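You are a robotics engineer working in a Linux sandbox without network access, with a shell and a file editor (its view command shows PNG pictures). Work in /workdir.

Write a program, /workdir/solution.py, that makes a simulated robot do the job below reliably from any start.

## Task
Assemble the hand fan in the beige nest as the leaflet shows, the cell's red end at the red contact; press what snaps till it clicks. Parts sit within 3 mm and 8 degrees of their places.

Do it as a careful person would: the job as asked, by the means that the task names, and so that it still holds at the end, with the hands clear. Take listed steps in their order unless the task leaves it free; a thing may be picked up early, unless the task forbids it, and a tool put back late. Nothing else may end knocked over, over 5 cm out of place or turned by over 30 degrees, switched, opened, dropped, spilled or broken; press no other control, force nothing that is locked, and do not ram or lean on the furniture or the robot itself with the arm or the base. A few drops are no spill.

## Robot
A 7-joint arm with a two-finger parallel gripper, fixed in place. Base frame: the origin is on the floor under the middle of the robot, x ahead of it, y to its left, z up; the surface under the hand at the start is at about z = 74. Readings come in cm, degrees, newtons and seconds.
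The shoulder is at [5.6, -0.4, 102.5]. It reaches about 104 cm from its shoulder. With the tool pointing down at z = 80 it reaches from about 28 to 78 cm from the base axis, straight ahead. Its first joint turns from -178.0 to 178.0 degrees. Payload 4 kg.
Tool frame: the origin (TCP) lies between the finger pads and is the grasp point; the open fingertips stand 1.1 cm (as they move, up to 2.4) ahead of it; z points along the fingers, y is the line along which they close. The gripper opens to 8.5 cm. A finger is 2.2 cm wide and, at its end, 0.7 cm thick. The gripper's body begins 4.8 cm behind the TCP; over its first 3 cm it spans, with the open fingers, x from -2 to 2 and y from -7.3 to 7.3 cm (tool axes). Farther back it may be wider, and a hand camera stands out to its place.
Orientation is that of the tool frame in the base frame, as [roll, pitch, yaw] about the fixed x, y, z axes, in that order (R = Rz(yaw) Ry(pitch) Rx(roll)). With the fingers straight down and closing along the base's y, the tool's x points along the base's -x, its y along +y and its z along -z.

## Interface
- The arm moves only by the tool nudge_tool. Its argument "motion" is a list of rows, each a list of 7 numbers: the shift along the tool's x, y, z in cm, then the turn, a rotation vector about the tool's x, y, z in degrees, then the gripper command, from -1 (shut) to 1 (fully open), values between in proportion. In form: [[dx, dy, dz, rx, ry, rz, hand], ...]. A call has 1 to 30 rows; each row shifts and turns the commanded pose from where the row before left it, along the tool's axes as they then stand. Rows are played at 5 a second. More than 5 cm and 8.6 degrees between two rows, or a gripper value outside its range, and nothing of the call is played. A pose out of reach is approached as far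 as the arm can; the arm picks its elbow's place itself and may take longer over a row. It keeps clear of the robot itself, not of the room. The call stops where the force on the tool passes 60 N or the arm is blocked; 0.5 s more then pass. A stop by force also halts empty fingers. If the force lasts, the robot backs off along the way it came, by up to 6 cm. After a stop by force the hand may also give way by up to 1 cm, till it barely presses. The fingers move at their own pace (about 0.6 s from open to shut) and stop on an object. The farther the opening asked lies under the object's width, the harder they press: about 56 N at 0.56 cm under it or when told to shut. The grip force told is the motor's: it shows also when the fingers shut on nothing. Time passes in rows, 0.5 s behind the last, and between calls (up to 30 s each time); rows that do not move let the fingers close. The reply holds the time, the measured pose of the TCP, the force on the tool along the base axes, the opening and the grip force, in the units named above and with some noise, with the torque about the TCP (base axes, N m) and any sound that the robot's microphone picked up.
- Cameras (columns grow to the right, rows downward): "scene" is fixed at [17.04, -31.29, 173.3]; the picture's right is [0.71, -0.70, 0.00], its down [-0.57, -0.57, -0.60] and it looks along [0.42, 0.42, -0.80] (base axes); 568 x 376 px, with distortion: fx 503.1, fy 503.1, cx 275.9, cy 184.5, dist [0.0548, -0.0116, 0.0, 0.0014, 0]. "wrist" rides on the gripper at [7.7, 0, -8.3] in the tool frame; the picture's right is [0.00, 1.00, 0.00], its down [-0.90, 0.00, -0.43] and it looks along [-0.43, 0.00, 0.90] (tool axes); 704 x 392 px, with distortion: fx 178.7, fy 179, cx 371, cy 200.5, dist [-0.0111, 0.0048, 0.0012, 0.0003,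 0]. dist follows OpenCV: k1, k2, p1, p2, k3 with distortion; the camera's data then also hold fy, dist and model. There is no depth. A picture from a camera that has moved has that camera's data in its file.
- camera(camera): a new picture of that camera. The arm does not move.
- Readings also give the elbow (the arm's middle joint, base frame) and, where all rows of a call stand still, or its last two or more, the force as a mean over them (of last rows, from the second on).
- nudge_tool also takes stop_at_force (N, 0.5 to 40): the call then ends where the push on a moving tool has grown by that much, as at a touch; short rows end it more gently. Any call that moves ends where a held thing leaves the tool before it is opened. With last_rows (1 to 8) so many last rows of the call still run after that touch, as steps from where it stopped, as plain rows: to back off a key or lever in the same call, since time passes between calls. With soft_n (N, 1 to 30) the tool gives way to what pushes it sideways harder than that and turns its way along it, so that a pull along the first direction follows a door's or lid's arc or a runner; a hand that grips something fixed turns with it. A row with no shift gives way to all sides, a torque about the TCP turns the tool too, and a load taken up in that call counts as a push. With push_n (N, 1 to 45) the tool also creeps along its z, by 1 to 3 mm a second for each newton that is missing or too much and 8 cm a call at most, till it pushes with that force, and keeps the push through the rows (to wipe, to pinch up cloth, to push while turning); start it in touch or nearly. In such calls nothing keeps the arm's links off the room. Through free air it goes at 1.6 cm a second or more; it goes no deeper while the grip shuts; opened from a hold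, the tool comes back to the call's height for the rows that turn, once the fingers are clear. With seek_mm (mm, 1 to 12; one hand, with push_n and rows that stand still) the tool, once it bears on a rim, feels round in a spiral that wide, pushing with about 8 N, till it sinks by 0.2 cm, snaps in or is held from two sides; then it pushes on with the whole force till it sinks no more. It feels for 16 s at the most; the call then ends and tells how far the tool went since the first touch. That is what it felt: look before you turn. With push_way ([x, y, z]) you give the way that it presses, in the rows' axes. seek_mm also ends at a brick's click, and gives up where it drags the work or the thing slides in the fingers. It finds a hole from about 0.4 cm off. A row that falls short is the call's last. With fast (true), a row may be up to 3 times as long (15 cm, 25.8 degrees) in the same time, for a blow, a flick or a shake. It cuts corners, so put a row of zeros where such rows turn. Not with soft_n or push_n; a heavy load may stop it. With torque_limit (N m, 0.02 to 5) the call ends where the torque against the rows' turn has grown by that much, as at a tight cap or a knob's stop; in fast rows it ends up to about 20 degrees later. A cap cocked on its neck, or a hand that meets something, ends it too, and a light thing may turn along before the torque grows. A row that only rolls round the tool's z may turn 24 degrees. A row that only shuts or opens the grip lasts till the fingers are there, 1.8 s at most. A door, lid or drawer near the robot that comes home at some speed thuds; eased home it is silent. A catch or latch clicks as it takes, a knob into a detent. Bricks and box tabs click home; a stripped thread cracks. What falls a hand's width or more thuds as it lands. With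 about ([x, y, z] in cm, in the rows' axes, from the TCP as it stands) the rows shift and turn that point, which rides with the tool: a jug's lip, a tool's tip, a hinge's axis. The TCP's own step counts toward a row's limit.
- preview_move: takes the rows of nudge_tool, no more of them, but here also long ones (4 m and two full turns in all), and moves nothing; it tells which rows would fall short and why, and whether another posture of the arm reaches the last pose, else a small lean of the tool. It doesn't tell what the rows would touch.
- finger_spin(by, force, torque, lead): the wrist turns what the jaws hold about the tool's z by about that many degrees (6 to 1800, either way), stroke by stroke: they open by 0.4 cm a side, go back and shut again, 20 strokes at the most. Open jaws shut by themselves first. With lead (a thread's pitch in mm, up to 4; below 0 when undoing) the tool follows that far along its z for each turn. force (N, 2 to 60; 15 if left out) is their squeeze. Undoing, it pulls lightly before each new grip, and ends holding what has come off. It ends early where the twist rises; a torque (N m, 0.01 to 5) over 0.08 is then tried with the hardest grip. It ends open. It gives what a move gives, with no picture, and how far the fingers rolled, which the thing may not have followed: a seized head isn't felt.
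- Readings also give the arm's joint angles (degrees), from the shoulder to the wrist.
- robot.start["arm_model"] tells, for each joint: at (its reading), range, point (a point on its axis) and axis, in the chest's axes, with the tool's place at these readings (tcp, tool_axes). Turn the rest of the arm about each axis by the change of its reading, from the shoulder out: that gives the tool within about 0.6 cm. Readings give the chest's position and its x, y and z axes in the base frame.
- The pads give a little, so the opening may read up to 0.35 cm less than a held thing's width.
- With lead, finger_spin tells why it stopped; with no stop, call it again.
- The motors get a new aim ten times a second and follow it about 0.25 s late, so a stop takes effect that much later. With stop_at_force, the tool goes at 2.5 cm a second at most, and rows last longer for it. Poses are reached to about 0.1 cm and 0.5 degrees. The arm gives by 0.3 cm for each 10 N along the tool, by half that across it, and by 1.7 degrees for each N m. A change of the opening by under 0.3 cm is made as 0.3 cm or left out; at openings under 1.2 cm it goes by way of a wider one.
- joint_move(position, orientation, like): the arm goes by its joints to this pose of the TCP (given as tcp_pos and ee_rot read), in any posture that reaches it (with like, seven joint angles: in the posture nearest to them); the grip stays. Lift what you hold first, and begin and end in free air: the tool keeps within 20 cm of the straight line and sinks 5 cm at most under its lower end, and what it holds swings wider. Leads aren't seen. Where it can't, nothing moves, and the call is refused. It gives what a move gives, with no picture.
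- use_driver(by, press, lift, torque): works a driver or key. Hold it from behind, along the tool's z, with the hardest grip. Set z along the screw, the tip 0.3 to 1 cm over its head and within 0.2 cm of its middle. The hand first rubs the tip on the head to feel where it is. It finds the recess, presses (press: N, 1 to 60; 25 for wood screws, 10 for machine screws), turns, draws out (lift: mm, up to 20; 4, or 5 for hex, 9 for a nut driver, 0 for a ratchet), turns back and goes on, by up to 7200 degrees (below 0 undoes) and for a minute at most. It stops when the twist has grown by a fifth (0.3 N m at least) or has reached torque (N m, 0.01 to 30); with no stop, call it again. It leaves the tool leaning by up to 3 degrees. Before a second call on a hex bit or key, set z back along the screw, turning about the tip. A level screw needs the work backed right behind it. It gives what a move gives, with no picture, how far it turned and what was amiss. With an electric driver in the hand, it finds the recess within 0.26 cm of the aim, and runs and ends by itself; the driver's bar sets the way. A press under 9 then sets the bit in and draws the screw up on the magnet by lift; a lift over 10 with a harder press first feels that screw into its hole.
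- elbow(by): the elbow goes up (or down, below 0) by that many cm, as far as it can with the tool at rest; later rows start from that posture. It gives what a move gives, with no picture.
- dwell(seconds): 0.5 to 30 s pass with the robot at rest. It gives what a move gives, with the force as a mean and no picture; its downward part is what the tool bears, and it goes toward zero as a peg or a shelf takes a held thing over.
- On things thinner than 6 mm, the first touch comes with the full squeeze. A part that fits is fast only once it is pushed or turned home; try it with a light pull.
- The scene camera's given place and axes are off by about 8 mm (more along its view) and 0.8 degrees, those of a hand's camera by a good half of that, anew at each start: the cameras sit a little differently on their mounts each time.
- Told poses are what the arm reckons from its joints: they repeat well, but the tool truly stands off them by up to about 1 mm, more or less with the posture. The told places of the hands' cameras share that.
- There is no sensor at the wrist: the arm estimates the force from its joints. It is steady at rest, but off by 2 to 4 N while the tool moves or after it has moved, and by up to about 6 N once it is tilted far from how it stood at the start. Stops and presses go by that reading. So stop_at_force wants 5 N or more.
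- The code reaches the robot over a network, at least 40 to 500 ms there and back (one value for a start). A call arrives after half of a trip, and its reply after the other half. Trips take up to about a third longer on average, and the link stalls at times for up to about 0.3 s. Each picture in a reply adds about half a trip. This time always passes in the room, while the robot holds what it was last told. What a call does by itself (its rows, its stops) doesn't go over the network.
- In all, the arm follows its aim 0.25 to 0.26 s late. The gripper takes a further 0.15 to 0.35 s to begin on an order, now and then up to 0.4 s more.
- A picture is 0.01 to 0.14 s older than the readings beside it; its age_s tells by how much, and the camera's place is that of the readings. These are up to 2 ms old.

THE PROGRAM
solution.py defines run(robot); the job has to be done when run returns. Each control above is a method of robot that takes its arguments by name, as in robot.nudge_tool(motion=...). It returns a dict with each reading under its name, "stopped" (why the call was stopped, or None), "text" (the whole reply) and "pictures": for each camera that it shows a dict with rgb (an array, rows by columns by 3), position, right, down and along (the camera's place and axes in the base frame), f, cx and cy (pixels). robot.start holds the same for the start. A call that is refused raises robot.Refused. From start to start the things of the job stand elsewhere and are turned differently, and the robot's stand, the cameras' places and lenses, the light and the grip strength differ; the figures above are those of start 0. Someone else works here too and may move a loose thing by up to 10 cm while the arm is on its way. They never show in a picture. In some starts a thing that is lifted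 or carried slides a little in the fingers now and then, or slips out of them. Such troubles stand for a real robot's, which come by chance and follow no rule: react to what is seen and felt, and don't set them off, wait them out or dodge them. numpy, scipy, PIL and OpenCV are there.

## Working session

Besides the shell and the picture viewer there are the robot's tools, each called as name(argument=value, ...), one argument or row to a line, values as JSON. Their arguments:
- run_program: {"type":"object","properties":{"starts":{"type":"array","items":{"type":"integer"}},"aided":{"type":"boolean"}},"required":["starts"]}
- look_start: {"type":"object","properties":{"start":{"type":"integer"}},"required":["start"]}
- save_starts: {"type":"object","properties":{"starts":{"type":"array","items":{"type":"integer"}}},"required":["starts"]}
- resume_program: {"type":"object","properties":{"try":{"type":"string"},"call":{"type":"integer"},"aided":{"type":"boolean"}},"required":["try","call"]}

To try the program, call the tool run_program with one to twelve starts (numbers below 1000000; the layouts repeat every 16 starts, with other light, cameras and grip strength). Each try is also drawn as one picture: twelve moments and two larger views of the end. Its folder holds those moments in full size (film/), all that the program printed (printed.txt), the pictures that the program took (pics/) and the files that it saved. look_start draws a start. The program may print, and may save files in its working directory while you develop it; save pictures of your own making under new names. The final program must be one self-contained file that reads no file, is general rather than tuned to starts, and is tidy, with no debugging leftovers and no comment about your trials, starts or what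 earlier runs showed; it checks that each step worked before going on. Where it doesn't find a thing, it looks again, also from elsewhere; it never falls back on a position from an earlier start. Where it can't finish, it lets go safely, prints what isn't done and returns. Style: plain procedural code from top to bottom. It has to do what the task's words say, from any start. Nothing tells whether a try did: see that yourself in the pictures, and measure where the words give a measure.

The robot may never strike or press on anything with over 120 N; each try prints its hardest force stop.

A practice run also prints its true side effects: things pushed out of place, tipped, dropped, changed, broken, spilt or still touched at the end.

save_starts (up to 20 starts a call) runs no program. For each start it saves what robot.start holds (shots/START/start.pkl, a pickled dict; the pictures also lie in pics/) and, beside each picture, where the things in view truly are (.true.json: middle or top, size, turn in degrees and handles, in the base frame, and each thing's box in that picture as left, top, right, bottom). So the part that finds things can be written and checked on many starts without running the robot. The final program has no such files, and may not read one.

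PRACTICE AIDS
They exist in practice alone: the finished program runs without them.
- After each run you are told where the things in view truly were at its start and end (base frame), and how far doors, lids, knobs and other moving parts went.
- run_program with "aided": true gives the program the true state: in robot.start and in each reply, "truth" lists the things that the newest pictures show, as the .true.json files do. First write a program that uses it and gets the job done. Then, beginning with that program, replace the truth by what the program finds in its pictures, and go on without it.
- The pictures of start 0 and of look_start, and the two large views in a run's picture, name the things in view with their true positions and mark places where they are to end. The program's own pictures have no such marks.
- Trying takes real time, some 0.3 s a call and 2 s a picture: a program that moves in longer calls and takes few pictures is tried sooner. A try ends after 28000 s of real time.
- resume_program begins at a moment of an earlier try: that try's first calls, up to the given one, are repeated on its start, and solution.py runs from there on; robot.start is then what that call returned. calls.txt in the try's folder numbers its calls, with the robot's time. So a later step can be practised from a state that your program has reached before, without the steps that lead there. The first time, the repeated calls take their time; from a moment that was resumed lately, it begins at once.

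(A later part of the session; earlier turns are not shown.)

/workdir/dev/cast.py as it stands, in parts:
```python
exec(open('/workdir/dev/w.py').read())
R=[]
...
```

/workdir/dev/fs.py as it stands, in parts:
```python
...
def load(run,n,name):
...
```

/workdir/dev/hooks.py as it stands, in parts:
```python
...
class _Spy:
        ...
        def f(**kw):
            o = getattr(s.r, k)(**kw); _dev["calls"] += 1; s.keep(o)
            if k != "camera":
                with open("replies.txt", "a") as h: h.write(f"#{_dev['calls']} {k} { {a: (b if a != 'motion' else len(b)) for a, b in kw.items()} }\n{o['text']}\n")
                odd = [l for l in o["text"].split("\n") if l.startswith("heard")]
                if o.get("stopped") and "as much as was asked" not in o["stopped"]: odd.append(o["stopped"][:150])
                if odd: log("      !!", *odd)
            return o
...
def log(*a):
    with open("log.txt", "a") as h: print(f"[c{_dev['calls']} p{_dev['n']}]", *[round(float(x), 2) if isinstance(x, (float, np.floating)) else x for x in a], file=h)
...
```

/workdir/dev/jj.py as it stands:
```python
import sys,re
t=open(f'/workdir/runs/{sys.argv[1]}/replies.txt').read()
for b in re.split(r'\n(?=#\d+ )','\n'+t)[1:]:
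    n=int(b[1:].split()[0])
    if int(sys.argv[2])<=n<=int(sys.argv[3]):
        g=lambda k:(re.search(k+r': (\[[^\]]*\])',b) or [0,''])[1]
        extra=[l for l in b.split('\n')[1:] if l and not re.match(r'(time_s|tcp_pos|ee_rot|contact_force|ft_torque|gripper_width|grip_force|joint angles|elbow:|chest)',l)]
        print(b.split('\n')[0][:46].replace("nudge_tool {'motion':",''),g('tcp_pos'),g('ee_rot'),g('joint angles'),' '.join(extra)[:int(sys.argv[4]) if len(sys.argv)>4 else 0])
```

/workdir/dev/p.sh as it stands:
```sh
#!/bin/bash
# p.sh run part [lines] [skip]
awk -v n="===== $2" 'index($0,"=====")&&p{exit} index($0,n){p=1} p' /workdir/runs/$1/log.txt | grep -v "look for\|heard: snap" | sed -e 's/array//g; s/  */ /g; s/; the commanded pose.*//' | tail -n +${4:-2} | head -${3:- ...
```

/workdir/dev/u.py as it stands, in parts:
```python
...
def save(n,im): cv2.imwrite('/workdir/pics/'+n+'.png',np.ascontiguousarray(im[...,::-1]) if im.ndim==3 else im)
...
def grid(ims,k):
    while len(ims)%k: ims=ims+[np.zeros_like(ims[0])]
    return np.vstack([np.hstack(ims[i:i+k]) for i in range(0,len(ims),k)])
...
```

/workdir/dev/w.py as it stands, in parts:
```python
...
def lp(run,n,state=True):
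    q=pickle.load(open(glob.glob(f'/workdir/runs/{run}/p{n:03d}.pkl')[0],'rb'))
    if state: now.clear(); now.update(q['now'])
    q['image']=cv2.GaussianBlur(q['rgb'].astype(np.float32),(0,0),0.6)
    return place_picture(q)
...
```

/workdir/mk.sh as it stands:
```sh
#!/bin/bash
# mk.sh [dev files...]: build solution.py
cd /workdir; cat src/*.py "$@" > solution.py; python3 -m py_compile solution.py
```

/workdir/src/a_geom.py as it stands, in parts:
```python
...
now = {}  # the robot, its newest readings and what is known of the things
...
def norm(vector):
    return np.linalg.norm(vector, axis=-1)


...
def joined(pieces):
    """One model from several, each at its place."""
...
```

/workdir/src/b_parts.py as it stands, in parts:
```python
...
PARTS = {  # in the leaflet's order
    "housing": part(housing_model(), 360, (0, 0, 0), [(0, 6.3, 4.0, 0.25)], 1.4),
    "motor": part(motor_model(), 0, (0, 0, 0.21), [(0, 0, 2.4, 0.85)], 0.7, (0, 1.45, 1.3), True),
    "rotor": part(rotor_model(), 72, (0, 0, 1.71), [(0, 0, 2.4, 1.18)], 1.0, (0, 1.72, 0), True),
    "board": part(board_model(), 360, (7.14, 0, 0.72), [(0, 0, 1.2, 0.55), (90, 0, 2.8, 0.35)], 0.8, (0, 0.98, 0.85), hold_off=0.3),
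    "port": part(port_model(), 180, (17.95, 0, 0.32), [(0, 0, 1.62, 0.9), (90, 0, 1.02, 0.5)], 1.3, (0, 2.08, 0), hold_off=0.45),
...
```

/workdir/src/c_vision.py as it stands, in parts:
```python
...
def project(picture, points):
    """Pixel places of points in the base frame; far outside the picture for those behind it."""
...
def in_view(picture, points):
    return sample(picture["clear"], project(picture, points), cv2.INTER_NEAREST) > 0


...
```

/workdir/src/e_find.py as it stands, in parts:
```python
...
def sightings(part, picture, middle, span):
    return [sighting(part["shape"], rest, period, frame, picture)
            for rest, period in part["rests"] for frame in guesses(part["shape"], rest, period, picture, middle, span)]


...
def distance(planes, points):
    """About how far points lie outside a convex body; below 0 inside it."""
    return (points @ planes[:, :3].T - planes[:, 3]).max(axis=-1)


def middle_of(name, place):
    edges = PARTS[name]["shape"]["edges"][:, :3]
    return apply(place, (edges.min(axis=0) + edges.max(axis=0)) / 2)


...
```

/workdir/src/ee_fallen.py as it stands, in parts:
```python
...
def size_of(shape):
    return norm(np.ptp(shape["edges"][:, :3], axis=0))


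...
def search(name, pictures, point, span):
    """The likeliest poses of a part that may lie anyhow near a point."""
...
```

```bash
cd /workdir && ./mk.sh dev/hooks.py; python3 dev/s.py 037 -q 9 | cut -c1-140 | grep -v "held 0\|laid\|gripped"
```

```text
037_start84 The fan is assembled. | takes {'motor': 2, 'cell': 3}
  housing: [c48 p20] !! nudged [0.08 0.01 0. ] F [1.6, -1.2, 8.0] w 3.99 
  cell: [c224 p59] look near cell 1.16 False at [41.6 6.5 -0.3] tilt 0 TRUE d 0.1 tilt 20
037_start85 The fan is assembled. | takes {'housing': 2, 'rotor': 3, 'board': 3, 'port': 2, 'cover': 3, 'cap': 2}
  rotor: [c107 p36] look near rotor 1.21 False at [-13.8 -9.3 -0.2] tilt 0 TRUE d 0.3 tilt 0
  rotor: [c124 p43] look near rotor 0.95 False at [-11.6 -7.7 -0.2] tilt 0 TRUE d 0.3 tilt 0
  board: [c166 p54] look near board 0.77 False at [ 7.7 -8.5 -0.2] tilt 0 TRUE d 0.1 tilt 0
  cover: [c309 p87] look near cover 0.94 False at [27.6 -8. -0.3] tilt 0 TRUE d 0.1 tilt 0
  cover: [c326 p94] look near cover 0.99 False at [26.6 -8.3 -0.3] tilt 0 TRUE d 0.2 tilt 0
037_start88 The fan is assembled. | takes {'rotor': 2, 'port': 3, 'black contact': 2}
  port: [c152 p44] look near port 0.78 False at [21. 8.3 -0.2] tilt 0 TRUE d 0.2 tilt 0
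037_start90 The fan is assembled. | takes {'board': 2, 'cover': 2, 'key': 10, 'grille': 5}
  housing: [c41 p18] seen housing (False, 0.85, ([43.326, 28.421, 75.725]), ([0., 0., 0.])) TRUE [41.0, 33.7] foot 74.0 yaw 84.0 tilt 0
  housing: [c53 p24] look near housing 0.87 False at [-35.7 -12.7 0.6] tilt 0 TRUE d 0.3 tilt 0
  motor: [c86 p35] look near motor 0.6 True at [-0. -0.1 1.4] tilt 3 TRUE d 0.2 tilt 0
  cover: [c249 p66] !! nudged [-0.02 -0.06 0.4 ] F [-2.6, -1.9, 9.8] w 4.01 
  cover: [c255 p67] !! nudged [-0.04 -0.06 0.4 ] F [-0.5, -1.4, 9.9] w 4.01 
  cover: [c261 p68] !! nudged [0.03 0.16 0.66] F [-0.3, -0.6, 9.7] w 4.01 
  cover: [c279 p75] look near cover 1.08 False at [ 10.8 -12.3 -0.3] tilt 0 TRUE d 0.2 tilt 0
  key: [c339 p89] !! nudged [-0.43 0.02 0.55] F [-1.0, 4.8, 8.5] w 1.2 
037_start95 The fan is assembled. | takes {'motor': 2, 'black contact': 3, 'cover': 2, 'knob': 6}
  black contact: [c171 p48] look near black contact 0.93 True at [23. 5.9 -0.8] tilt 88 TRUE d 0.2 tilt 90
  black contact: [c171 p48] rescue {'cost': 31.34, 'width': 2.4, 'opening': 3.6, 'left': 0.0, 'room': 0.4}
  knob: [c375 p97] look near knob 0.99 True at [22.8 5.3 -0.2] tilt 1 TRUE d 0.1 tilt 0
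  knob: [c375 p97] rescue {'cost': 31.0, 'width': 1.4, 'opening': 2.6, 'left': 0.0, 'room': 0.4}
037_start96 The fan is assembled. | takes {'rotor': 2, 'red contact': 2, 'cover': 2, 'key': 6}
  None: [c3 p0] !! unwind [146.5, -15.8, 142.8, 113.0, 27.3, 20.1, 28.1] [ 59.59 0.18 100. ]
  None: [c5 p0] !! unwound [9.0, 33.0, 16.7, 70.5, -9.5, 77.6, 7.3]
  key: [c293 p72] look near key 0.84 False at [21.7 -3.2 -0.6] tilt 90 TRUE d 0.1 tilt 90
  key: [c302 p74] rescue None
  key: [c302 p74] !! drag [-0. -3. 0.]
  key: [c321 p81] look near key 0.86 False at [22.1 -3. -0.6] tilt 90 TRUE d 0.2 tilt 90
  key: [c321 p81] rescue None
037_start97 The fan is assembled. | takes {'board': 3, 'cell': 2}
  board: [c108 p32] seen board (True, 0.83, ([ 73.016, -24.261, 74.927]), ([-1.108, 4.956, 0. ])) TRUE [73.0, -24.1] foot 74.0 yaw 166.0 tilTraceback (most recent call last):
  File "/workdir/dev/s.py", line 6, in <module>
    L=open(d+'/log.txt').read().split('\n'); part=None; out=[]; takes={}
      ~~~~^^^^^^^^^^^^^^
FileNotFoundError: [Errno 2] No such file or directory: '/workdir/runs/037_start98/log.txt'
```

run_program(
  starts=[98,230,234,237,236,211,220,235,201,232,238,225],
  aided=true,
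)

```text
start 98: the program ran to its end; ended at 958 s after 479 calls; force stops 0; side effects: none; picture: runs/040_start98/film.png
truly, at the start (base frame, cm): fan housing middle [48.5, 37.8, 75.5], turned -129.0 degrees; circuit board middle [66.4, -41.6, 74.9], turned -132.0 degrees; red contact middle [71.1, 2.4, 74.9], turned -5.0 degrees; black contact middle [56.9, -14.6, 74.9], turned -35.0 degrees; battery cell middle [64.8, -15.2, 74.9], turned 119.0 degrees; charging port middle [62.2, -35.1, 75.0], turned 147.0 degrees; fan motor middle [66.5, 5.8, 75.2], turned -58.0 degrees; small rotor middle [69.4, 21.7, 74.8], turned -102.0 degrees; front grille middle [82.0, 37.2, 75.0], turned -52.0 degrees; centre cap middle [56.5, 21.2, 74.6], turned 45.0 degrees; long cover middle [47.8, -29.2, 74.8], turned -80.0 degrees; speed knob middle [71.6, -1.8, 74.7], turned -159.0 degrees; power key middle [58.6, -45.7, 74.6], turned -75.0 degrees
truly, at the end (base frame, cm): fan housing middle [53.7, 0.8, 76.7], turned -90.0 degrees; small rotor middle [53.8, 7.9, 77.8], turned -30.0 degrees; front grille middle [53.7, 7.8, 78.9], turned 14.0 degrees; centre cap middle [53.7, 7.8, 79.6], turned 112.0 degrees; long cover middle [53.7, -4.2, 77.1], turned -90.0 degrees; speed knob middle [53.7, 1.5, 77.9], turned 169.0 degrees; power key middle [53.7, -0.2, 77.7], turned -169.0 degrees; leaflet middle [87.1, 0.5, 87.3], turned -90.0 degrees
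The fan is assembled.

start 230: the program ran to its end; ended at 654 s after 393 calls; force stops 0; side effects: none; picture: runs/040_start230/film.png
truly, at the start (base frame, cm): fan housing middle [37.7, 24.4, 75.5], turned 128.0 degrees; circuit board middle [44.0, -36.0, 74.9], turned 112.0 degrees; red contact middle [62.9, -9.6, 74.9], turned 88.0 degrees; black contact middle [65.3, -5.3, 74.9], turned 113.0 degrees; battery cell middle [71.5, -17.9, 74.9], turned -21.0 degrees; charging port middle [51.1, -23.0, 75.0], turned -38.0 degrees; fan motor middle [60.4, 39.5, 75.2], turned 38.0 degrees; small rotor middle [63.1, 24.7, 74.8], turned 43.0 degrees; front grille middle [71.0, 52.9, 75.0], turned -19.0 degrees; centre cap middle [53.3, -12.5, 74.6], turned -85.0 degrees; long cover middle [41.3, -3.1, 74.8], turned -60.0 degrees; speed knob middle [43.7, -13.8, 74.7], turned -25.0 degrees; power key middle [41.0, -24.4, 74.6], turned 107.0 degrees
truly, at the end (base frame, cm): fan housing middle [53.8, 5.8, 76.7], turned -90.0 degrees; small rotor middle [53.7, 12.8, 77.8], turned 116.0 degrees; front grille middle [53.8, 12.8, 78.9], turned 32.0 degrees; centre cap middle [53.8, 12.8, 79.6], turned 21.0 degrees; long cover middle [53.8, 0.8, 77.1], turned -90.0 degrees; speed knob middle [53.8, 6.5, 77.9], turned 76.0 degrees; power key middle [53.9, 4.8, 77.7], turned 100.0 degrees; leaflet middle [86.7, 6.0, 87.3], turned -90.0 degrees
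The fan is assembled.

start 234: the program ran to its end; ended at 680 s after 400 calls; force stops 0; side effects: none; picture: runs/040_start234/film.png
truly, at the start (base frame, cm): fan housing middle [43.4, 28.6, 75.5], turned 84.0 degrees; circuit board middle [70.1, -34.7, 74.9], turned 172.0 degrees; red contact middle [71.8, -12.2, 74.9], turned -45.0 degrees; black contact middle [62.7, -11.5, 74.9], turned -148.0 degrees; battery cell middle [59.2, -41.9, 74.9], turned 95.0 degrees; charging port middle [40.4, -20.5, 75.0], turned 41.0 degrees; fan motor middle [63.3, -30.6, 75.2], turned 73.0 degrees; small rotor middle [56.0, 13.4, 74.8], turned -80.0 degrees; front grille middle [87.7, 15.6, 75.0], turned -82.0 degrees; centre cap middle [71.0, 16.4, 74.6], turned -31.0 degrees; long cover middle [43.1, -38.1, 74.8], turned -67.0 degrees; speed knob middle [68.5, -28.2, 74.7], turned -115.0 degrees; power key middle [67.6, -3.1, 74.6], turned 12.0 degrees
truly, at the end (base frame, cm): fan housing middle [53.8, -9.2, 76.7], turned -90.0 degrees; small rotor middle [53.8, -2.1, 77.8], turned -5.0 degrees; front grille middle [53.8, -2.2, 78.9], turned 13.0 degrees; centre cap middle [53.8, -2.2, 79.6], turned 45.0 degrees; long cover middle [53.8, -14.2, 77.1], turned -90.0 degrees; speed knob middle [53.8, -8.4, 77.9], turned -167.0 degrees; power key middle [53.8, -10.1, 77.7], turned -172.0 degrees; leaflet middle [85.2, -13.3, 87.3], turned -93.0 degrees
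The fan is assembled.

start 237: the program ran to its end; ended at 946 s after 538 calls; force stops 0; side effects: none; picture: runs/040_start237/film.png
truly, at the start (base frame, cm): fan housing middle [42.9, 27.8, 75.5], turned -72.0 degrees; circuit board middle [62.5, -51.6, 74.9], turned 157.0 degrees; red contact middle [77.1, -9.9, 74.9], turned -28.0 degrees; black contact middle [69.0, -14.7, 74.9], turned 103.0 degrees; battery cell middle [65.0, -28.9, 74.9], turned 120.0 degrees; charging port middle [74.1, -26.7, 75.0], turned -84.0 degrees; fan motor middle [67.1, -10.2, 75.2], turned 29.0 degrees; small rotor middle [64.9, 15.8, 74.8], turned 143.0 degrees; front grille middle [72.5, 41.4, 75.0], turned -142.0 degrees; centre cap middle [73.6, -20.6, 74.6], turned -57.0 degrees; long cover middle [47.1, -20.9, 74.8], turned -88.0 degrees; speed knob middle [45.4, -10.3, 74.7], turned 90.0 degrees; power key middle [57.7, -43.8, 74.6], turned 42.0 degrees
truly, at the end (base frame, cm): fan housing middle [58.8, -4.2, 76.7], turned -90.0 degrees; small rotor middle [58.9, 2.7, 77.8], turned -143.0 degrees; front grille middle [58.8, 2.8, 78.9], turned -83.0 degrees; centre cap middle [58.8, 2.8, 79.6], turned 50.0 degrees; long cover middle [58.8, -9.2, 77.1], turned -90.0 degrees; speed knob middle [58.8, -3.5, 77.9], turned 61.0 degrees; power key middle [58.8, -5.2, 77.7], turned -169.0 degrees; leaflet middle [91.7, -5.4, 87.3], turned -90.0 degrees
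The fan is assembled.

start 236: the program ran to its end; ended at 1599 s after 708 calls; force stops 0; side effects: none; picture: runs/040_start236/film.png
truly, at the start (base frame, cm): fan housing middle [39.6, 32.4, 75.5], turned 35.0 degrees; circuit board middle [61.9, -6.2, 74.9], turned -178.0 degrees; red contact middle [66.6, -2.2, 74.9], turned -48.0 degrees; black contact middle [70.4, -1.7, 74.9], turned -121.0 degrees; battery cell middle [64.5, -14.4, 74.9], turned 91.0 degrees; charging port middle [80.0, -27.8, 75.0], turned -74.0 degrees; fan motor middle [64.0, 3.8, 75.2], turned -31.0 degrees; small rotor middle [64.3, 30.7, 74.8], turned -76.0 degrees; front grille middle [66.5, 47.2, 75.0], turned -121.0 degrees; centre cap middle [71.2, 14.6, 74.6], turned 11.0 degrees; long cover middle [40.9, -10.2, 74.8], turned 139.0 degrees; speed knob middle [50.7, -7.9, 74.7], turned -22.0 degrees; power key middle [61.9, 13.4, 74.6], turned 131.0 degrees; leaflet middle [86.7, 11.0, 87.3], turned -90.0 degrees
truly, at the end (base frame, cm): fan housing middle [53.4, 11.0, 77.2], turned -93.0 degrees; circuit board middle [65.3, 17.8, 74.9], turned 77.0 degrees; red contact middle [66.6, -2.2, 74.9], turned -48.0 degrees; black contact middle [70.4, -1.7, 74.9], turned -121.0 degrees; battery cell middle [64.5, -14.4, 74.9], turned 91.0 degrees; charging port middle [58.2, -7.2, 75.0], turned 172.0 degrees; small rotor middle [53.8, 18.1, 78.0], turned -16.0 degrees; front grille middle [66.5, 47.2, 75.0], turned -121.0 degrees; centre cap middle [71.2, 14.6, 74.6], turned 11.0 degrees; long cover middle [40.9, -10.2, 74.8], turned 139.0 degrees; speed knob middle [50.7, -7.9, 74.7], turned -22.0 degrees; power key middle [61.9, 13.4, 74.6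], turned 131.0 degrees; leaflet middle [86.7, 11.0, 87.3], turned -90.0 degrees
FAILED port
Not fitted: port, black contact, red contact, cell, cover, key, knob, grille, cap

start 211: the program ran to its end; ended at 643 s after 383 calls; force stops 0; side effects: none; picture: runs/040_start211/film.png
truly, at the start (base frame, cm): fan housing middle [49.4, 53.2, 75.5], turned 63.0 degrees; circuit board middle [69.0, 12.5, 74.9], turned 2.0 degrees; red contact middle [56.0, -5.4, 74.9], turned 7.0 degrees; black contact middle [67.5, 2.3, 74.9], turned 72.0 degrees; battery cell middle [51.5, -18.3, 74.9], turned -139.0 degrees; charging port middle [57.9, -24.9, 75.0], turned 66.0 degrees; fan motor middle [44.1, 20.2, 75.2], turned -38.0 degrees; small rotor middle [62.4, 29.4, 74.8], turned -32.0 degrees; front grille middle [71.1, 55.3, 75.0], turned 48.0 degrees; centre cap middle [65.6, -2.7, 74.6], turned -173.0 degrees; long cover middle [70.2, -20.8, 74.8], turned 102.0 degrees; speed knob middle [63.9, -32.1, 74.7], turned 1.0 degrees; power key middle [45.9, -17.7, 74.6], turned 29.0 degrees
truly, at the end (base frame, cm): fan housing middle [53.8, 10.8, 76.7], turned -90.0 degrees; small rotor middle [53.8, 17.9, 77.8], turned 31.0 degrees; front grille middle [53.8, 17.8, 78.9], turned 99.0 degrees; centre cap middle [53.8, 17.8, 79.6], turned -80.0 degrees; long cover middle [53.8, 5.8, 77.1], turned -90.0 degrees; speed knob middle [53.8, 11.5, 77.9], turned -171.0 degrees; power key middle [53.9, 9.8, 77.7], turned 100.0 degrees; leaflet middle [86.7, 11.7, 87.3], turned -89.0 degrees
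The fan is assembled.

start 220: the program ran to its end; ended at 905 s after 465 calls; force stops 0; side effects: none; picture: runs/040_start220/film.png
truly, at the start (base frame, cm): fan housing middle [39.6, 32.4, 75.5], turned 35.0 degrees; circuit board middle [61.9, -6.2, 74.9], turned -178.0 degrees; red contact middle [66.6, -2.2, 74.9], turned -48.0 degrees; black contact middle [70.4, -1.7, 74.9], turned -121.0 degrees; battery cell middle [64.5, -14.4, 74.9], turned 91.0 degrees; charging port middle [80.0, -27.8, 75.0], turned -74.0 degrees; fan motor middle [64.0, 3.8, 75.2], turned -31.0 degrees; small rotor middle [64.3, 30.7, 74.8], turned -76.0 degrees; front grille middle [66.5, 47.2, 75.0], turned -121.0 degrees; centre cap middle [71.2, 14.6, 74.6], turned 11.0 degrees; long cover middle [40.9, -10.2, 74.8], turned 139.0 degrees; speed knob middle [50.7, -7.9, 74.7], turned -22.0 degrees; power key middle [61.9, 13.4, 74.6], turned 131.0 degrees
truly, at the end (base frame, cm): fan housing middle [53.8, 10.9, 76.7], turned -90.0 degrees; small rotor middle [53.8, 18.1, 77.8], turned -14.0 degrees; front grille middle [53.7, 17.9, 78.9], turned -69.0 degrees; centre cap middle [53.7, 17.9, 79.6], turned 88.0 degrees; long cover middle [53.8, 5.9, 77.1], turned -90.0 degrees; speed knob middle [53.7, 11.7, 77.9], turned 129.0 degrees; power key middle [53.7, 10.0, 77.7], turned 170.0 degrees; leaflet middle [86.7, 11.0, 87.3], turned -90.0 degrees
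The fan is assembled.

start 235: the program ran to its end; ended at 542 s after 306 calls; force stops 0; side effects: hf cell on the floor; picture: runs/040_start235/film.png
truly, at the start (base frame, cm): fan housing middle [55.6, 47.5, 75.5], turned 76.0 degrees; circuit board middle [70.0, -11.5, 74.9], turned -177.0 degrees; red contact middle [73.7, 10.2, 74.9], turned -7.0 degrees; black contact middle [69.2, 3.5, 74.9], turned -32.0 degrees; battery cell middle [45.9, 3.5, 74.9], turned -78.0 degrees; charging port middle [53.0, -9.4, 75.0], turned 77.0 degrees; fan motor middle [66.7, 52.1, 75.2], turned -11.0 degrees; small rotor middle [70.4, 39.8, 74.8], turned -76.0 degrees; front grille middle [80.2, 58.8, 75.0], turned 28.0 degrees; centre cap middle [43.8, 18.0, 74.6], turned 143.0 degrees; long cover middle [56.5, -2.5, 74.8], turned 6.0 degrees; speed knob middle [78.6, 1.3, 74.7], turned -65.0 degrees; power key middle [73.5, -5.1, 74.6], turned -48.0 degrees
truly, at the end (base frame, cm): fan housing middle [58.8, 15.9, 76.7], turned -90.0 degrees; circuit board middle [58.8, 15.8, 76.8], turned -91.0 degrees; red contact middle [58.8, 13.5, 76.5], turned 90.0 degrees; black contact middle [58.8, 6.1, 76.5], turned 90.0 degrees; charging port middle [58.8, 4.9, 76.5], turned 90.0 degrees; small rotor middle [58.9, 23.0, 77.8], turned -17.0 degrees; front grille middle [80.2, 58.8, 75.0], turned 28.0 degrees; centre cap middle [43.8, 18.5, 74.6], turned 141.0 degrees; long cover middle [56.5, -2.5, 74.8], turned 6.0 degrees; speed knob middle [78.6, 1.3, 74.7], turned -65.0 degrees; power key middle [73.5, -5.1, 74.6], turned -48.0 degrees
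FAILED cell
Not fitted: cell, cover, key, knob, grille, cap

start 201: the program ran to its end; ended at 853 s after 494 calls; force stops 0; side effects: none; picture: runs/040_start201/film.png
truly, at the start (base frame, cm): fan housing middle [39.8, 13.8, 75.5], turned -79.0 degrees; circuit board middle [79.6, -20.9, 74.9], turned 74.0 degrees; red contact middle [62.6, 7.6, 74.9], turned -115.0 degrees; black contact middle [61.1, -7.3, 74.9], turned 14.0 degrees; battery cell middle [43.8, -3.5, 74.9], turned -136.0 degrees; charging port middle [55.8, -25.0, 75.0], turned -77.0 degrees; fan motor middle [55.1, 49.1, 75.2], turned -1.0 degrees; small rotor middle [56.7, 37.7, 74.8], turned -57.0 degrees; front grille middle [85.4, 45.7, 75.0], turned -56.0 degrees; centre cap middle [43.8, 40.9, 74.6], turned -9.0 degrees; long cover middle [39.2, -18.0, 74.8], turned -160.0 degrees; speed knob middle [61.4, -23.0, 74.7], turned -147.0 degrees; power key middle [48.2, -9.3, 74.6], turned -168.0 degrees
truly, at the end (base frame, cm): fan housing middle [53.8, 10.8, 76.7], turned -90.0 degrees; small rotor middle [53.9, 18.0, 77.8], turned -4.0 degrees; front grille middle [53.8, 17.8, 78.9], turned 4.0 degrees; centre cap middle [53.8, 17.8, 79.6], turned 34.0 degrees; long cover middle [53.8, 5.8, 77.1], turned -90.0 degrees; speed knob middle [53.8, 11.5, 77.9], turned 171.0 degrees; power key middle [53.8, 9.8, 77.7], turned 80.0 degrees; leaflet middle [84.2, 4.4, 87.3], turned -85.0 degrees
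The fan is assembled.

start 232: the program ran to its end; ended at 689 s after 424 calls; force stops 0; side effects: none; picture: runs/040_start232/film.png
truly, at the start (base frame, cm): fan housing middle [61.2, 39.6, 75.5], turned 97.0 degrees; circuit board middle [40.6, -7.0, 74.9], turned 176.0 degrees; red contact middle [75.5, -1.1, 74.9], turned -176.0 degrees; black contact middle [77.0, -5.9, 74.9], turned -80.0 degrees; battery cell middle [71.5, -24.9, 74.9], turned 103.0 degrees; charging port middle [70.4, -16.0, 75.0], turned -53.0 degrees; fan motor middle [48.4, 0.1, 75.2], turned -71.0 degrees; small rotor middle [87.2, 33.5, 74.8], turned 42.0 degrees; front grille middle [76.1, 51.0, 75.0], turned 162.0 degrees; centre cap middle [53.9, -7.9, 74.6], turned 72.0 degrees; long cover middle [50.9, -23.9, 74.8], turned -142.0 degrees; speed knob middle [66.1, -21.7, 74.7], turned -143.0 degrees; power key middle [81.7, -28.6, 74.6], turned 109.0 degrees
truly, at the end (base frame, cm): fan housing middle [63.8, 5.8, 76.7], turned -90.0 degrees; small rotor middle [63.7, 12.8, 77.8], turned 110.0 degrees; front grille middle [63.8, 12.8, 78.9], turned -143.0 degrees; centre cap middle [63.8, 12.8, 79.6], turned 171.0 degrees; long cover middle [63.8, 0.8, 77.1], turned -90.0 degrees; speed knob middle [63.8, 6.6, 77.9], turned 167.0 degrees; power key middle [63.8, 4.9, 77.7], turned 169.0 degrees; leaflet middle [95.9, -1.7, 87.3], turned -94.0 degrees
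The fan is assembled.

start 238: the program ran to its end; ended at 712 s after 381 calls; force stops 0; side effects: none; picture: runs/040_start238/film.png
truly, at the start (base frame, cm): fan housing middle [42.2, 42.1, 75.5], turned 143.0 degrees; circuit board middle [73.6, -2.9, 74.9], turned -170.0 degrees; red contact middle [71.0, 4.0, 74.9], turned 40.0 degrees; black contact middle [74.6, 8.2, 74.9], turned 101.0 degrees; battery cell middle [64.5, -10.2, 74.9], turned -79.0 degrees; charging port middle [44.3, -21.4, 75.0], turned 97.0 degrees; fan motor middle [42.8, 26.8, 75.2], turned 11.0 degrees; small rotor middle [62.5, 36.3, 74.8], turned -179.0 degrees; front grille middle [80.2, 43.7, 75.0], turned -52.0 degrees; centre cap middle [71.1, 14.7, 74.6], turned -174.0 degrees; long cover middle [47.1, 1.2, 74.8], turned -85.0 degrees; speed knob middle [68.9, -16.1, 74.7], turned 98.0 degrees; power key middle [57.7, -27.1, 74.6], turned -165.0 degrees
truly, at the end (base frame, cm): fan housing middle [58.8, 10.8, 76.7], turned -90.0 degrees; small rotor middle [58.9, 17.8, 77.8], turned -121.0 degrees; front grille middle [58.8, 17.8, 78.9], turned 8.0 degrees; centre cap middle [58.8, 17.8, 79.6], turned -97.0 degrees; long cover middle [58.8, 5.8, 77.1], turned -90.0 degrees; speed knob middle [58.8, 11.5, 77.9], turned 167.0 degrees; power key middle [58.8, 9.8, 77.7], turned 141.0 degrees; leaflet middle [91.7, 11.0, 87.3], turned -90.0 degrees
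The fan is assembled.

start 225: the program ran to its end; ended at 859 s after 505 calls; force stops 0; side effects: none; picture: runs/040_start225/film.png
truly, at the start (base frame, cm): fan housing middle [39.1, 23.3, 75.5], turned 139.0 degrees; circuit board middle [74.0, -29.1, 74.9], turned 167.0 degrees; red contact middle [72.0, -8.4, 74.9], turned 37.0 degrees; black contact middle [68.5, -22.5, 74.9], turned 112.0 degrees; battery cell middle [69.7, -37.1, 74.9], turned 90.0 degrees; charging port middle [58.6, -40.0, 75.0], turned 50.0 degrees; fan motor middle [69.6, 24.7, 75.2], turned 29.0 degrees; small rotor middle [64.9, 13.2, 74.8], turned 162.0 degrees; front grille middle [81.4, 31.6, 75.0], turned -56.0 degrees; centre cap middle [64.0, -28.8, 74.6], turned -139.0 degrees; long cover middle [43.3, -30.9, 74.8], turned 114.0 degrees; speed knob middle [49.6, -48.4, 74.7], turned 92.0 degrees; power key middle [55.2, -22.6, 74.6], turned -118.0 degrees; leaflet middle [86.5, -2.7, 87.3], turned -90.0 degrees
truly, at the end (base frame, cm): fan housing middle [53.8, -4.1, 76.7], turned -90.0 degrees; small rotor middle [53.8, 2.8, 77.8], turned -121.0 degrees; front grille middle [53.7, 2.9, 78.9], turned 12.0 degrees; centre cap middle [53.7, 2.9, 79.6], turned 166.0 degrees; long cover middle [53.8, -9.1, 77.1], turned -90.0 degrees; speed knob middle [53.7, -3.4, 77.9], turned -141.0 degrees; power key middle [53.7, -5.1, 77.7], turned 142.0 degrees; leaflet middle [86.5, -2.7, 87.3], turned -90.0 degrees
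The fan is assembled.
```

```bash
cd /workdir; dev/p.sh 040_start236 board 40; echo; dev/p.sh 040_start236 port 30; echo; dev/p.sh 040_start235 cell 12; grep -B3 -A14 "left the tool" runs/040_start235/replies.txt | grep "^#\|tcp_pos\|left\|heard"
```

```text
[c98 p30] seen board (True, 0.69, ([61.891, -6.229, 74.927]), ([0.027, 0.016, 0. ])) TRUE [61.9, -6.2] foot 74.0 yaw -178.0 tilt 0
[c100 p30] take True 0.95 3.1 [ 0. -0.] miss 0.09
[c102 p31] gripped 1.19 27.0 0.55 [0.009 0.023] [0.091 0.067 2.968] [0. 0. 0.1]
[c105 p32] held 0.65 [-0.03 -0.015] 0.2 err [ 0.03 -0.02 1.41] TRUE [-0.07 -0.03] foot 1.4 yaw -90.0 tilt 0
[c107 p32] touch [-0.03 -0.03 0.28] F [0.5, -0.4, -0.2] w 1.19 
[c114 p32] pressed 0.02 -0.01 10 [-0.3, 0.2, 10.9] False -0.05
[c117 p33] SEATED board 0.62 0 [-0.046 -0.055] 1.48 housing [0.065 0.037] -0.2 TRUE [-0.17 -0.03] foot -0.0 yaw -90.0 tilt 0

[c154 p51] look near port 0.35 True at [-3.8 0.3 1.8] tilt 171 TRUE d 55.8 tilt 0
[c160 p54] look near port 0.53 True at [6.5 0.1 0.9] tilt 164 TRUE d 47.0 tilt 0
[c166 p57] look near port 0.38 True at [-1.4 -3.6 1.9] tilt 165 TRUE d 55.7 tilt 0
[c166 p57] rescue {'cost': 217.76, 'width': 1.62, 'opening': 2.82, 'left': 100.0, 'room': 0.46}
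[c168 p57] take None 0.46 -90.81 [-5.236 4.931] miss 0.06
[c170 p58] gripped 1.07 0.0 0.36 [-0.03 0.103] [-0.746 0.051 2.303] [-0.1 -0. 0.4]
[c184 p64] look near port 0.5 True at [ 6.5 -0.2 0.8] tilt 166 TRUE d 47.2 tilt 0
[c190 p67] look near port 0.58 True at [5.9 0.1 1. ] tilt 159 TRUE d 47.5 tilt 0
[c196 p70] look near port 0.6 True at [ 5.9 -0.3 1. ] tilt 157 TRUE d 47.7 tilt 0
[c202 p73] look near port 0.52 True at [6.3 0.2 0.8] tilt 177 TRUE d 47.1 tilt 0
[c202 p73] rescue {'cost': 310.58, 'width': 1.02, 'opening': 1.72, 'left': 120.0, 'room': 0.2}
[c204 p73] take None 0.2 -86.57 [-21.651 6.254] miss 0.11
[c206 p74] gripped 0.81 33.0 0.11 [0.045 0.013] [-0.68 0.09 2.658] [0. 0. 0.]
[c208 p75] !! comes free 0.18 0.3
[c208 p75] lay at [64.986 16.241 75.406] 76.0 [14.048 57.999]
[c212 p76] laid [ 0.03 -0.02 -0.49]
[c227 p82] look near port 0.47 True at [-0.5 3.6 2.2] tilt 154 TRUE d 51.4 tilt 0
[c233 p85] look near port 0.32 True at [ 2.4 -0.3 1.1] tilt 115 TRUE d 50.6 tilt 0
[c239 p88] look near port 0.29 True at [-3.7 0.2 1.9] tilt 88 TRUE d 55.8 tilt 0
[c245 p91] look near port 0.45 True at [-0.7 3.4 1.4] tilt 178 TRUE d 51.6 tilt 0
[c285 p109] look near port 0.31 True at [-1.3 -3.7 1.2] tilt 97 TRUE d 55.6 tilt 0
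[c291 p112] look near port 0.41 True at [0.4 1.2 1.5] tilt 86 TRUE d 51.6 tilt 0
[c297 p115] look near port 0.42 True at [-0.6 3.4 1.5] tilt 172 TRUE d 51.5 tilt 0
[c303 p118] look near port 0.34 True at [ 2.5 -0.6 0.7] tilt 122 TRUE d 50.7 tilt 0
[c315 p124] look near port 0.49 True at [ 0.4 11.8 -0.4] tilt 136 TRUE d 47.3 tilt 0
[c321 p127] look near port 0.38 True at [-2. -1.7 1.6] tilt 100 TRUE d 55.2 tilt 0
[c327 p130] look near port 0.39 True at [-1.8 -3.4 2.1] tilt 163 TRUE d 55.9 tilt 0
[c339 p136] look near port 0.33 True at [-3.8 0.3 1.8] tilt 173 TRUE d 55.8 tilt 0
[c345 p139] look near port 0.33 True at [-1.3 -3.7 1.1] tilt 98 TRUE d 55.6 tilt 0
[c351 p142] look near port 0.41 True at [-1.6 -3.5 1.9] tilt 174 TRUE d 55.8 tilt 0

[c209 p52] seen cell (True, 0.75, ([45.882, 3.568, 74.9 ]), ([-0.618, -0.02 , 0. ])) TRUE [45.9, 3.5] foot 74.0 yaw -78.0 tilt 0
[c211 p52] take True 2.29 -77.88 [-0. -0.] miss 0.05
[c213 p53] gripped 1.79 28.2 0.87 [0.009 0.006] [0.062 0.003 3.072] [0. 0. 0.1]
[c214 p53] !! stopped in row 7: the held thing left the tool
[c215 p53] !! heard: thud, thud
[c305 p98] FAILED cell
stopped in row 7: the held thing left the tool; the commanded pose is now the measured one
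#215 nudge_tool {'motion': 17}
tcp_pos: [53.6, 18.39, 86.32]
```

```bash
cd /workdir && grep "survey" runs/040_start236/log.txt | sed 's/np.float64//g' | cut -c1-420; awk '/===== port/{p=1} p' runs/040_start236/log.txt | grep "look for" | head -14 | cut -c1-60 | tr '\n' ';'; echo; dev/p.sh 040_start236 port 14 42; sed -n 112,149p src/e_find.py; python3 dev/jj.py 040_start235 211 215 0
```

```text
[c37 p17] survey True [0.6037979351032449, 0.3537037037037037] [ 71.378 -18.275  49.622] [53.775 10.878 74.   ] -89.99 {'knob': 0.82, 'board': 0.63, 'red contact': 0.76, 'cell': 0.76, 'cap': 0.7, 'rotor': 0.55, 'key': 0.52, 'grille': 0.61, 'black contact': 0.61, 'motor': 0.6, 'cover': 0.58, 'housing': 0.48}
[c119 p34] look for port None;[c121 p35] look for port 0.31;[c123 p36] look for port 0.31;[c125 p37] look for port 0.31;[c127 p38] look for port 0.31;[c129 p39] look for port 0.31;[c131 p40] look for port 0.31;[c133 p41] look for port None;[c135 p42] look for port None;[c137 p43] look for port None;[c139 p44] look for port None;[c142 p45] look for port None;[c247 p92] look for port None;[c249 p93] look for port 0.31;
[c435 p183] lay at [ 62.24 -25.218 74. ] -24.0 [19.877 -9.082]
[c438 p184] laid [ 0.02 -0.04 -0.03]
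[c443 p185] seen port (True, 0.94, ([ 62.328, -25.108, 75.01 ]), ([0.088, 0.11 , 0. ])) TRUE [62.3, -25.1] foot 74.0 yaw -114.0 tilt 0
[c446 p185] take True 2.48 65.98 [ 0. -0.] miss 0.05
[c448 p186] gripped 1.59 22.1 0.8 [-0.089 0.067] [-0.12 0.047 3.274] [0. 0. 0.1]
[c451 p187] held 0.74 [0.009 0.013] -0.07 err [0.08 0.07 1.97] TRUE [-0.09 0.05] foot 1.9 yaw -90.0 tilt 0
[c453 p187] touch [-0.06 0.03 0.96] F [2.4, 0.5, 1.2] w 1.59 stop
[c454 p187] !! nudged [-0.04 0.08 0.91] F [1.2, 0.9, 11.1] w 1.59 
[c457 p188] held 0.72 [0.002 0.016] 0.02 err [0.02 0.02 1.9 ] TRUE [-0.09 -0.05] foot 1.8 yaw -90.0 tilt 1
[c459 p188] touch [ 0.04 -0.07 0.94] F [0.5, 0.2, 1.3] w 1.59 stop
[c460 p188] !! nudged [ 0.05 -0.03 0.9 ] F [0.0, 0.5, 9.4] w 1.59 
[c463 p189] held 0.65 [ 0.006 -0.009] -0.0 err [ 0.05 -0.01 1.94] TRUE [-0.09 -0.05] foot 1.9 yaw -90.0 tilt 0
[c465 p189] touch [-0.01 0.09 0.97] F [0.4, 1.6, 1.6] w 1.59 stop
[c466 p189] !! nudged [0. 0.16 0.93] F [-0.8, 1.8, 9.4] w 1.59 
    edges = PARTS[name]["shape"]["edges"][:, :3]
    return apply(place, (edges.min(axis=0) + edges.max(axis=0)) / 2)


def well_seen(picture, points):
    eye = picture["pose"][:3, 3]
    return (in_view(picture, points) & ~hidden(now["screens"], eye, points) & (unit(eye - points)[:, 2] > 0.7)).mean() > 0.85


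def update(picture, span=40):
    """Bring the map of the loose parts up to date with a picture."""
    candidates = []
    for name in now["loose"]:
        if now["held"] and name == now["held"]["name"]:
            continue
        old, part = now["things"].get(name), PARTS[name]
        found = sightings(part, picture, picture["pose"][:2, 3], span)
        candidates += [(seen["quality"], name, {**seen, "fresh": True}) for seen in found if seen["quality"] > 0.25]
        if old:
            points = apply(old["place"], part["shape"]["edges"][::5, :3])
            if well_seen(picture, points):
                old["quality"] *= 0.7
            candidates.append((0.8 * old["quality"], name, {**old, "fresh": False, "exact": False}))
            if in_view(picture, points).mean() > 0.4:
                turns = part["period"] or not standing(old["rest"])
                again = sighting(part["shape"], old["rest"], turns, old["place"] @ inverse(old["rest"]), picture)
                if again["quality"] > 0.3:
                    again["quality"] = max(again["quality"], 0.81 * old["quality"])
                    candidates.append((again["quality"], name, {**again, "fresh": True}))
    now["things"] = things = {}
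    for _, name, seen in sorted(candidates, key=lambda candidate: -candidate[0]):
        seen["bulk"], seen["middle"] = bulk(PARTS[name]["shape"], seen["place"]), middle_of(name, seen["place"])
        clash = any(distance(one["bulk"][:-1], other["middle"]) < -0.1
                    for thing in things.values() for one, other in ((thing, seen), (seen, thing)))
        if name not in things and not clash:
            things[name] = seen


#211  4, 'stop_at_force': [45.91, 3.52, 77.08] [-179.8, 0.2, -78.1] [18.6, 38.2, 19.7, 115.8, -25.1, 29.8, -58.9] 
#212  3} [45.9, 3.53, 77.08] [-179.8, 0.1, -77.7] [18.6, 38.2, 19.6, 115.8, -25.0, 29.8, -58.7] 
#214  8} [58.84, 9.83, 82.09] [180.0, 0.3, -90.0] [25.9, 45.9, 27.4, 85.5, -24.3, 54.5, -81.4] 
#215  17} [53.6, 18.39, 86.32] [179.9, -9.8, 10.5] [24.1, 32.4, 2.7, 99.9, 0.9, 38.0, -12.0] 
```

```bash
cd /workdir && cat > /tmp/a.py <<'E'
exec(open('/workdir/dev/w.py').read())
ims=[]
for n in list(range(2,5))+list(range(34,46)):
    p=lp('040_start236',n); c=project(p,np.array([80,-27.8,75.]))
    if in_view(p,np.array([[80,-27.8,75.]]))[0]:
        now['table colour']=pickle.load(open('runs/040_start236/ck_port.pkl','rb'))[0]['table colour']
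        s=sightings(PARTS['port'],p,(80,-27.8),4); q=max([x['quality'] for x in s],default=0)
        im=cv2.resize(cv2.getRectSubPix(p['rgb'],(40,40),tuple(map(float,c))),None,fx=5,fy=5,interpolation=cv2.INTER_CUBIC)
        cv2.putText(im,f"p{n} d{norm(p['pose'][:3,3]-(80,-27.8,75)):.0f} q{q:.2f}",(3,15),0,.5,(255,255,0),1); ims.append(im)
save('t',grid(ims,5))
E
python3 /tmp/a.py
```

```text
(no output)
```

View /workdir/pics/t.png

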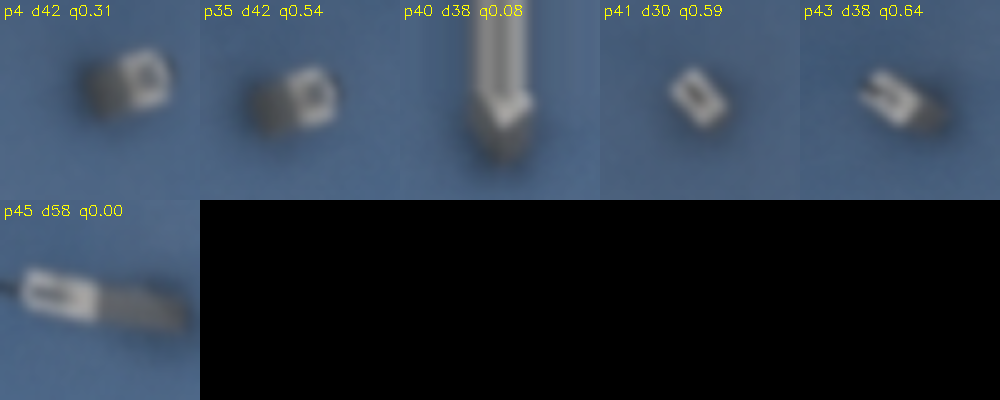

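```bash
cd /workdir && cat > /tmp/a.py <<'E'
exec(open('/workdir/dev/w.py').read())
for n in (35,41,43):
    p=lp('040_start236',n)
    print(n,{k:(v['middle'][:2].round(0).tolist(),round(float(v['quality']),2)) for k,v in now['things'].items() if k in('knob','key','port','cap')})
    for name in now['loose']:
        s=sightings(PARTS[name],p,p['pose'][:2,3],40)
        s=[(middle_of(name,x['place'])[:2].round(1).tolist(),round(float(x['quality']),2)) for x in s if name=='port' or norm(x['place'][:2,3]-(80,-27.8))<3]
        if s: print('  ',name,s)
E
python3 /tmp/a.py
```

```text
35 {'cap': ([71.0, 15.0], 0.64), 'knob': ([51.0, -8.0], 0.45), 'key': ([62.0, 13.0], 0.33)}
   port [([80.0, -27.3], 0.31), ([97.6, -29.6], 0.06), ([97.4, -27.6], 0.02)]
   black contact [([79.6, -26.8], 0.2)]
   knob [([79.6, -27.3], 0.33), ([80.0, -27.6], 0.38)]
41 {'cap': ([71.0, 15.0], 0.72), 'knob': ([51.0, -8.0], 0.61), 'key': ([62.0, 13.0], 0.33), 'port': ([80.0, -27.0], 0.31)}
   port [([79.9, -27.8], 0.59), ([97.5, -47.4], 0.11), ([97.8, -29.5], 0.06)]
   knob [([80.1, -27.8], 0.73), ([80.0, -27.8], 0.36), ([80.0, -27.7], 0.31)]
43 {'cap': ([71.0, 14.0], 0.76), 'knob': ([80.0, -28.0], 0.73), 'key': ([62.0, 13.0], 0.33)}
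   port [([97.2, -28.7], 0.11), ([97.2, -38.5], 0.1), ([97.2, -40.7], 0.1)]
   knob [([79.3, -28.1], 0.53)]
```

```bash
cd /workdir && cat > dev/q2.py <<'E'
exec(open('/workdir/dev/w.py').read())
import re
names=list(PARTS); T=[];F=[]
for d in sorted(glob.glob('/workdir/runs/0[234][0-9]_*')):
    if not os.path.exists(d+'/log.txt') or d[-11:-8] in('019',): continue
    seen=set()
    for l in open(d+'/log.txt'):
        if 'FAILED' in l: break
        m=re.search(r'look near ([a-z ]+) ([\d.]+) \w+ at \[([^\]]*)\] tilt (\d+).*TRUE d ([\d.]+) tilt \d+( \(old\))?',l)
        if not m: continue
        p=np.array([float(x) for x in m[3].split()]); key=(m[1],round(p[0]),round(p[1]))
        if key in seen or not(-7<p[0]<21 and abs(p[1])<6.8) or size_of(PARTS[m[1]]['shape'])>5: continue
        seen.add(key)
        S=joined([(PARTS[n]['shape'],PARTS[n]['seat']) for n in names[:names.index(m[1])] if n not in('housing','cover','grille')])['solids']
        dist=min([distance(s,p) for s in S],default=9)
        (F if float(m[5])>1 else T).append((m[1][:5],float(m[2]),round(float(dist),2),p.tolist(),d[-11:]))
print('true',sorted(t[2] for t in T)); print([t for t in T if t[2]<0.3])
print('false >=0.45'); [print(f) for f in sorted(F,key=lambda f:-f[1]) if f[1]>=0.47]
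E
python3 dev/q2.py
```

```text
true [0.0, 1.49, 2.66, 3.17, 3.23, 3.47, 3.77, 4.59, 5.5, 5.79, 5.96, 9.0, 9.0, 9.0, 9.0, 9.0, 9.56, 10.76, 11.26, 11.29, 12.06, 15.66]
[('key', 0.79, 0.0, [8.1, 0.1, 2.5], '022_start33')]
false >=0.45
('port', 0.64, -0.05, [6.3, 0.5, 1.0], '023_start56')
('motor', 0.58, 9.0, [2.1, 1.4, 1.6], '023_start55')
('motor', 0.56, 9.0, [2.0, 1.9, 1.0], '023_start55')
('port', 0.53, -0.03, [6.5, 0.1, 0.9], '40_start236')
('red c', 0.52, -0.06, [18.4, 0.2, 0.5], '023_start56')
('red c', 0.51, 4.5, [20.7, -5.7, 0.4], '023_start56')
('port', 0.49, 0.16, [7.0, 0.1, 1.3], '024_start33')
('black', 0.48, -0.04, [6.8, 0.1, 1.6], '023_start57')
('motor', 0.47, 9.0, [-0.0, -2.0, 1.5], '023_start55')
('knob', 0.47, 1.51, [0.1, -2.7, 1.9], '023_start55')
('port', 0.47, 2.62, [-2.8, -2.6, 1.3], '023_start56')
('port', 0.47, 0.03, [6.5, -0.6, 0.9], '024_start33')
('port', 0.47, -0.03, [6.5, -0.1, 0.9], '024_start33')
('port', 0.47, 2.45, [-0.5, 3.6, 2.2], '40_start236')
```

```bash
cd /workdir && cat > dev/roll.py <<'E'
exec(open('/workdir/dev/w.py').read())
import re
n=0
for d in sorted(glob.glob('/workdir/runs/0[234][0-9]_*')):
    if not os.path.exists(d+'/log.txt'): continue
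    L=open(d+'/log.txt').read().split('\n'); part=None; n+= '===== cell' in ''.join(L) and d[-11:-8] not in('023','024','026')
    for i,l in enumerate(L):
        if '=====' in l: part=l.split('===== ')[1]
        if 'left the tool' in l and part=='cell':
            c,p=map(int,re.match(r'\[c(\d+) p(\d+)',l).groups())
            R=open(d+'/replies.txt').read(); b=R.split(f'\n#{c} ')[1]; at=re.search(r'tcp_pos: (.*)',b)[1]; rot=re.search(r'ee_rot: (.*)',b)[1]
            t0=pickle.load(open(d+f'/p{p:03d}.pkl','rb'))['truth']['battery cell']
            tr=[]
            for k in range(p+1,p+9):
                try: t=pickle.load(open(d+f'/p{k:03d}.pkl','rb'))['truth']['battery cell']
                except: break
                if t['call']>c and (not tr or tr[-1]!=t['centre'][:2]): tr.append(t['centre'][:2])
            print(d[-11:],'from',t0['centre'][:2],'tool',at,rot.split(',')[-1],l.split('!!')[1][:18],'->',tr)
print(n,'runs')
E
python3 dev/roll.py
```

```text
022_start42 from [59.1, -41.9] tool [60.49, -32.62, 81.62]  -23.2]  stopped in row 11 -> [[63.6, -30.8], [63.5, -30.8], [53.8, -15.3]]
026_start56 from [52.7, 0.1] tool [53.58, 0.02, 82.41]  76.2]  stopped in row 4: -> [[53.6, 0.3], [53.5, 0.3], [60.8, 0.2]]
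035_start84 from [60.3, -29.1] tool [62.96, -0.11, 81.06]  90.1]  stopped in row 20 -> [[63.2, -1.2], [75.1, 6.0]]
035_start84 from [63.2, -1.2] tool [53.87, -0.21, 81.6]  90.5]  stopped in row 6: -> [[75.1, 6.0], [75.1, 6.1]]
035_start85 from [63.9, -10.5] tool [58.72, 4.75, 81.42]  89.8]  stopped in row 4: -> [[62.7, 5.0]]
037_start84 from [60.4, -29.1] tool [60.58, -26.05, 81.82]  -15.6]  stopped in row 4: -> [[60.2, -28.8], [53.8, -0.3]]
40_start220 from [64.4, -14.4] tool [64.46, -12.68, 81.72]  -72.4]  stopped in row 5: -> [[64.6, -14.7], [70.9, -7.7]]
40_start235 from [45.9, 3.5] tool [58.84, 9.83, 82.09]  -90.0]  stopped in row 7: -> [[89.8, 75.3]]
65 runs
```

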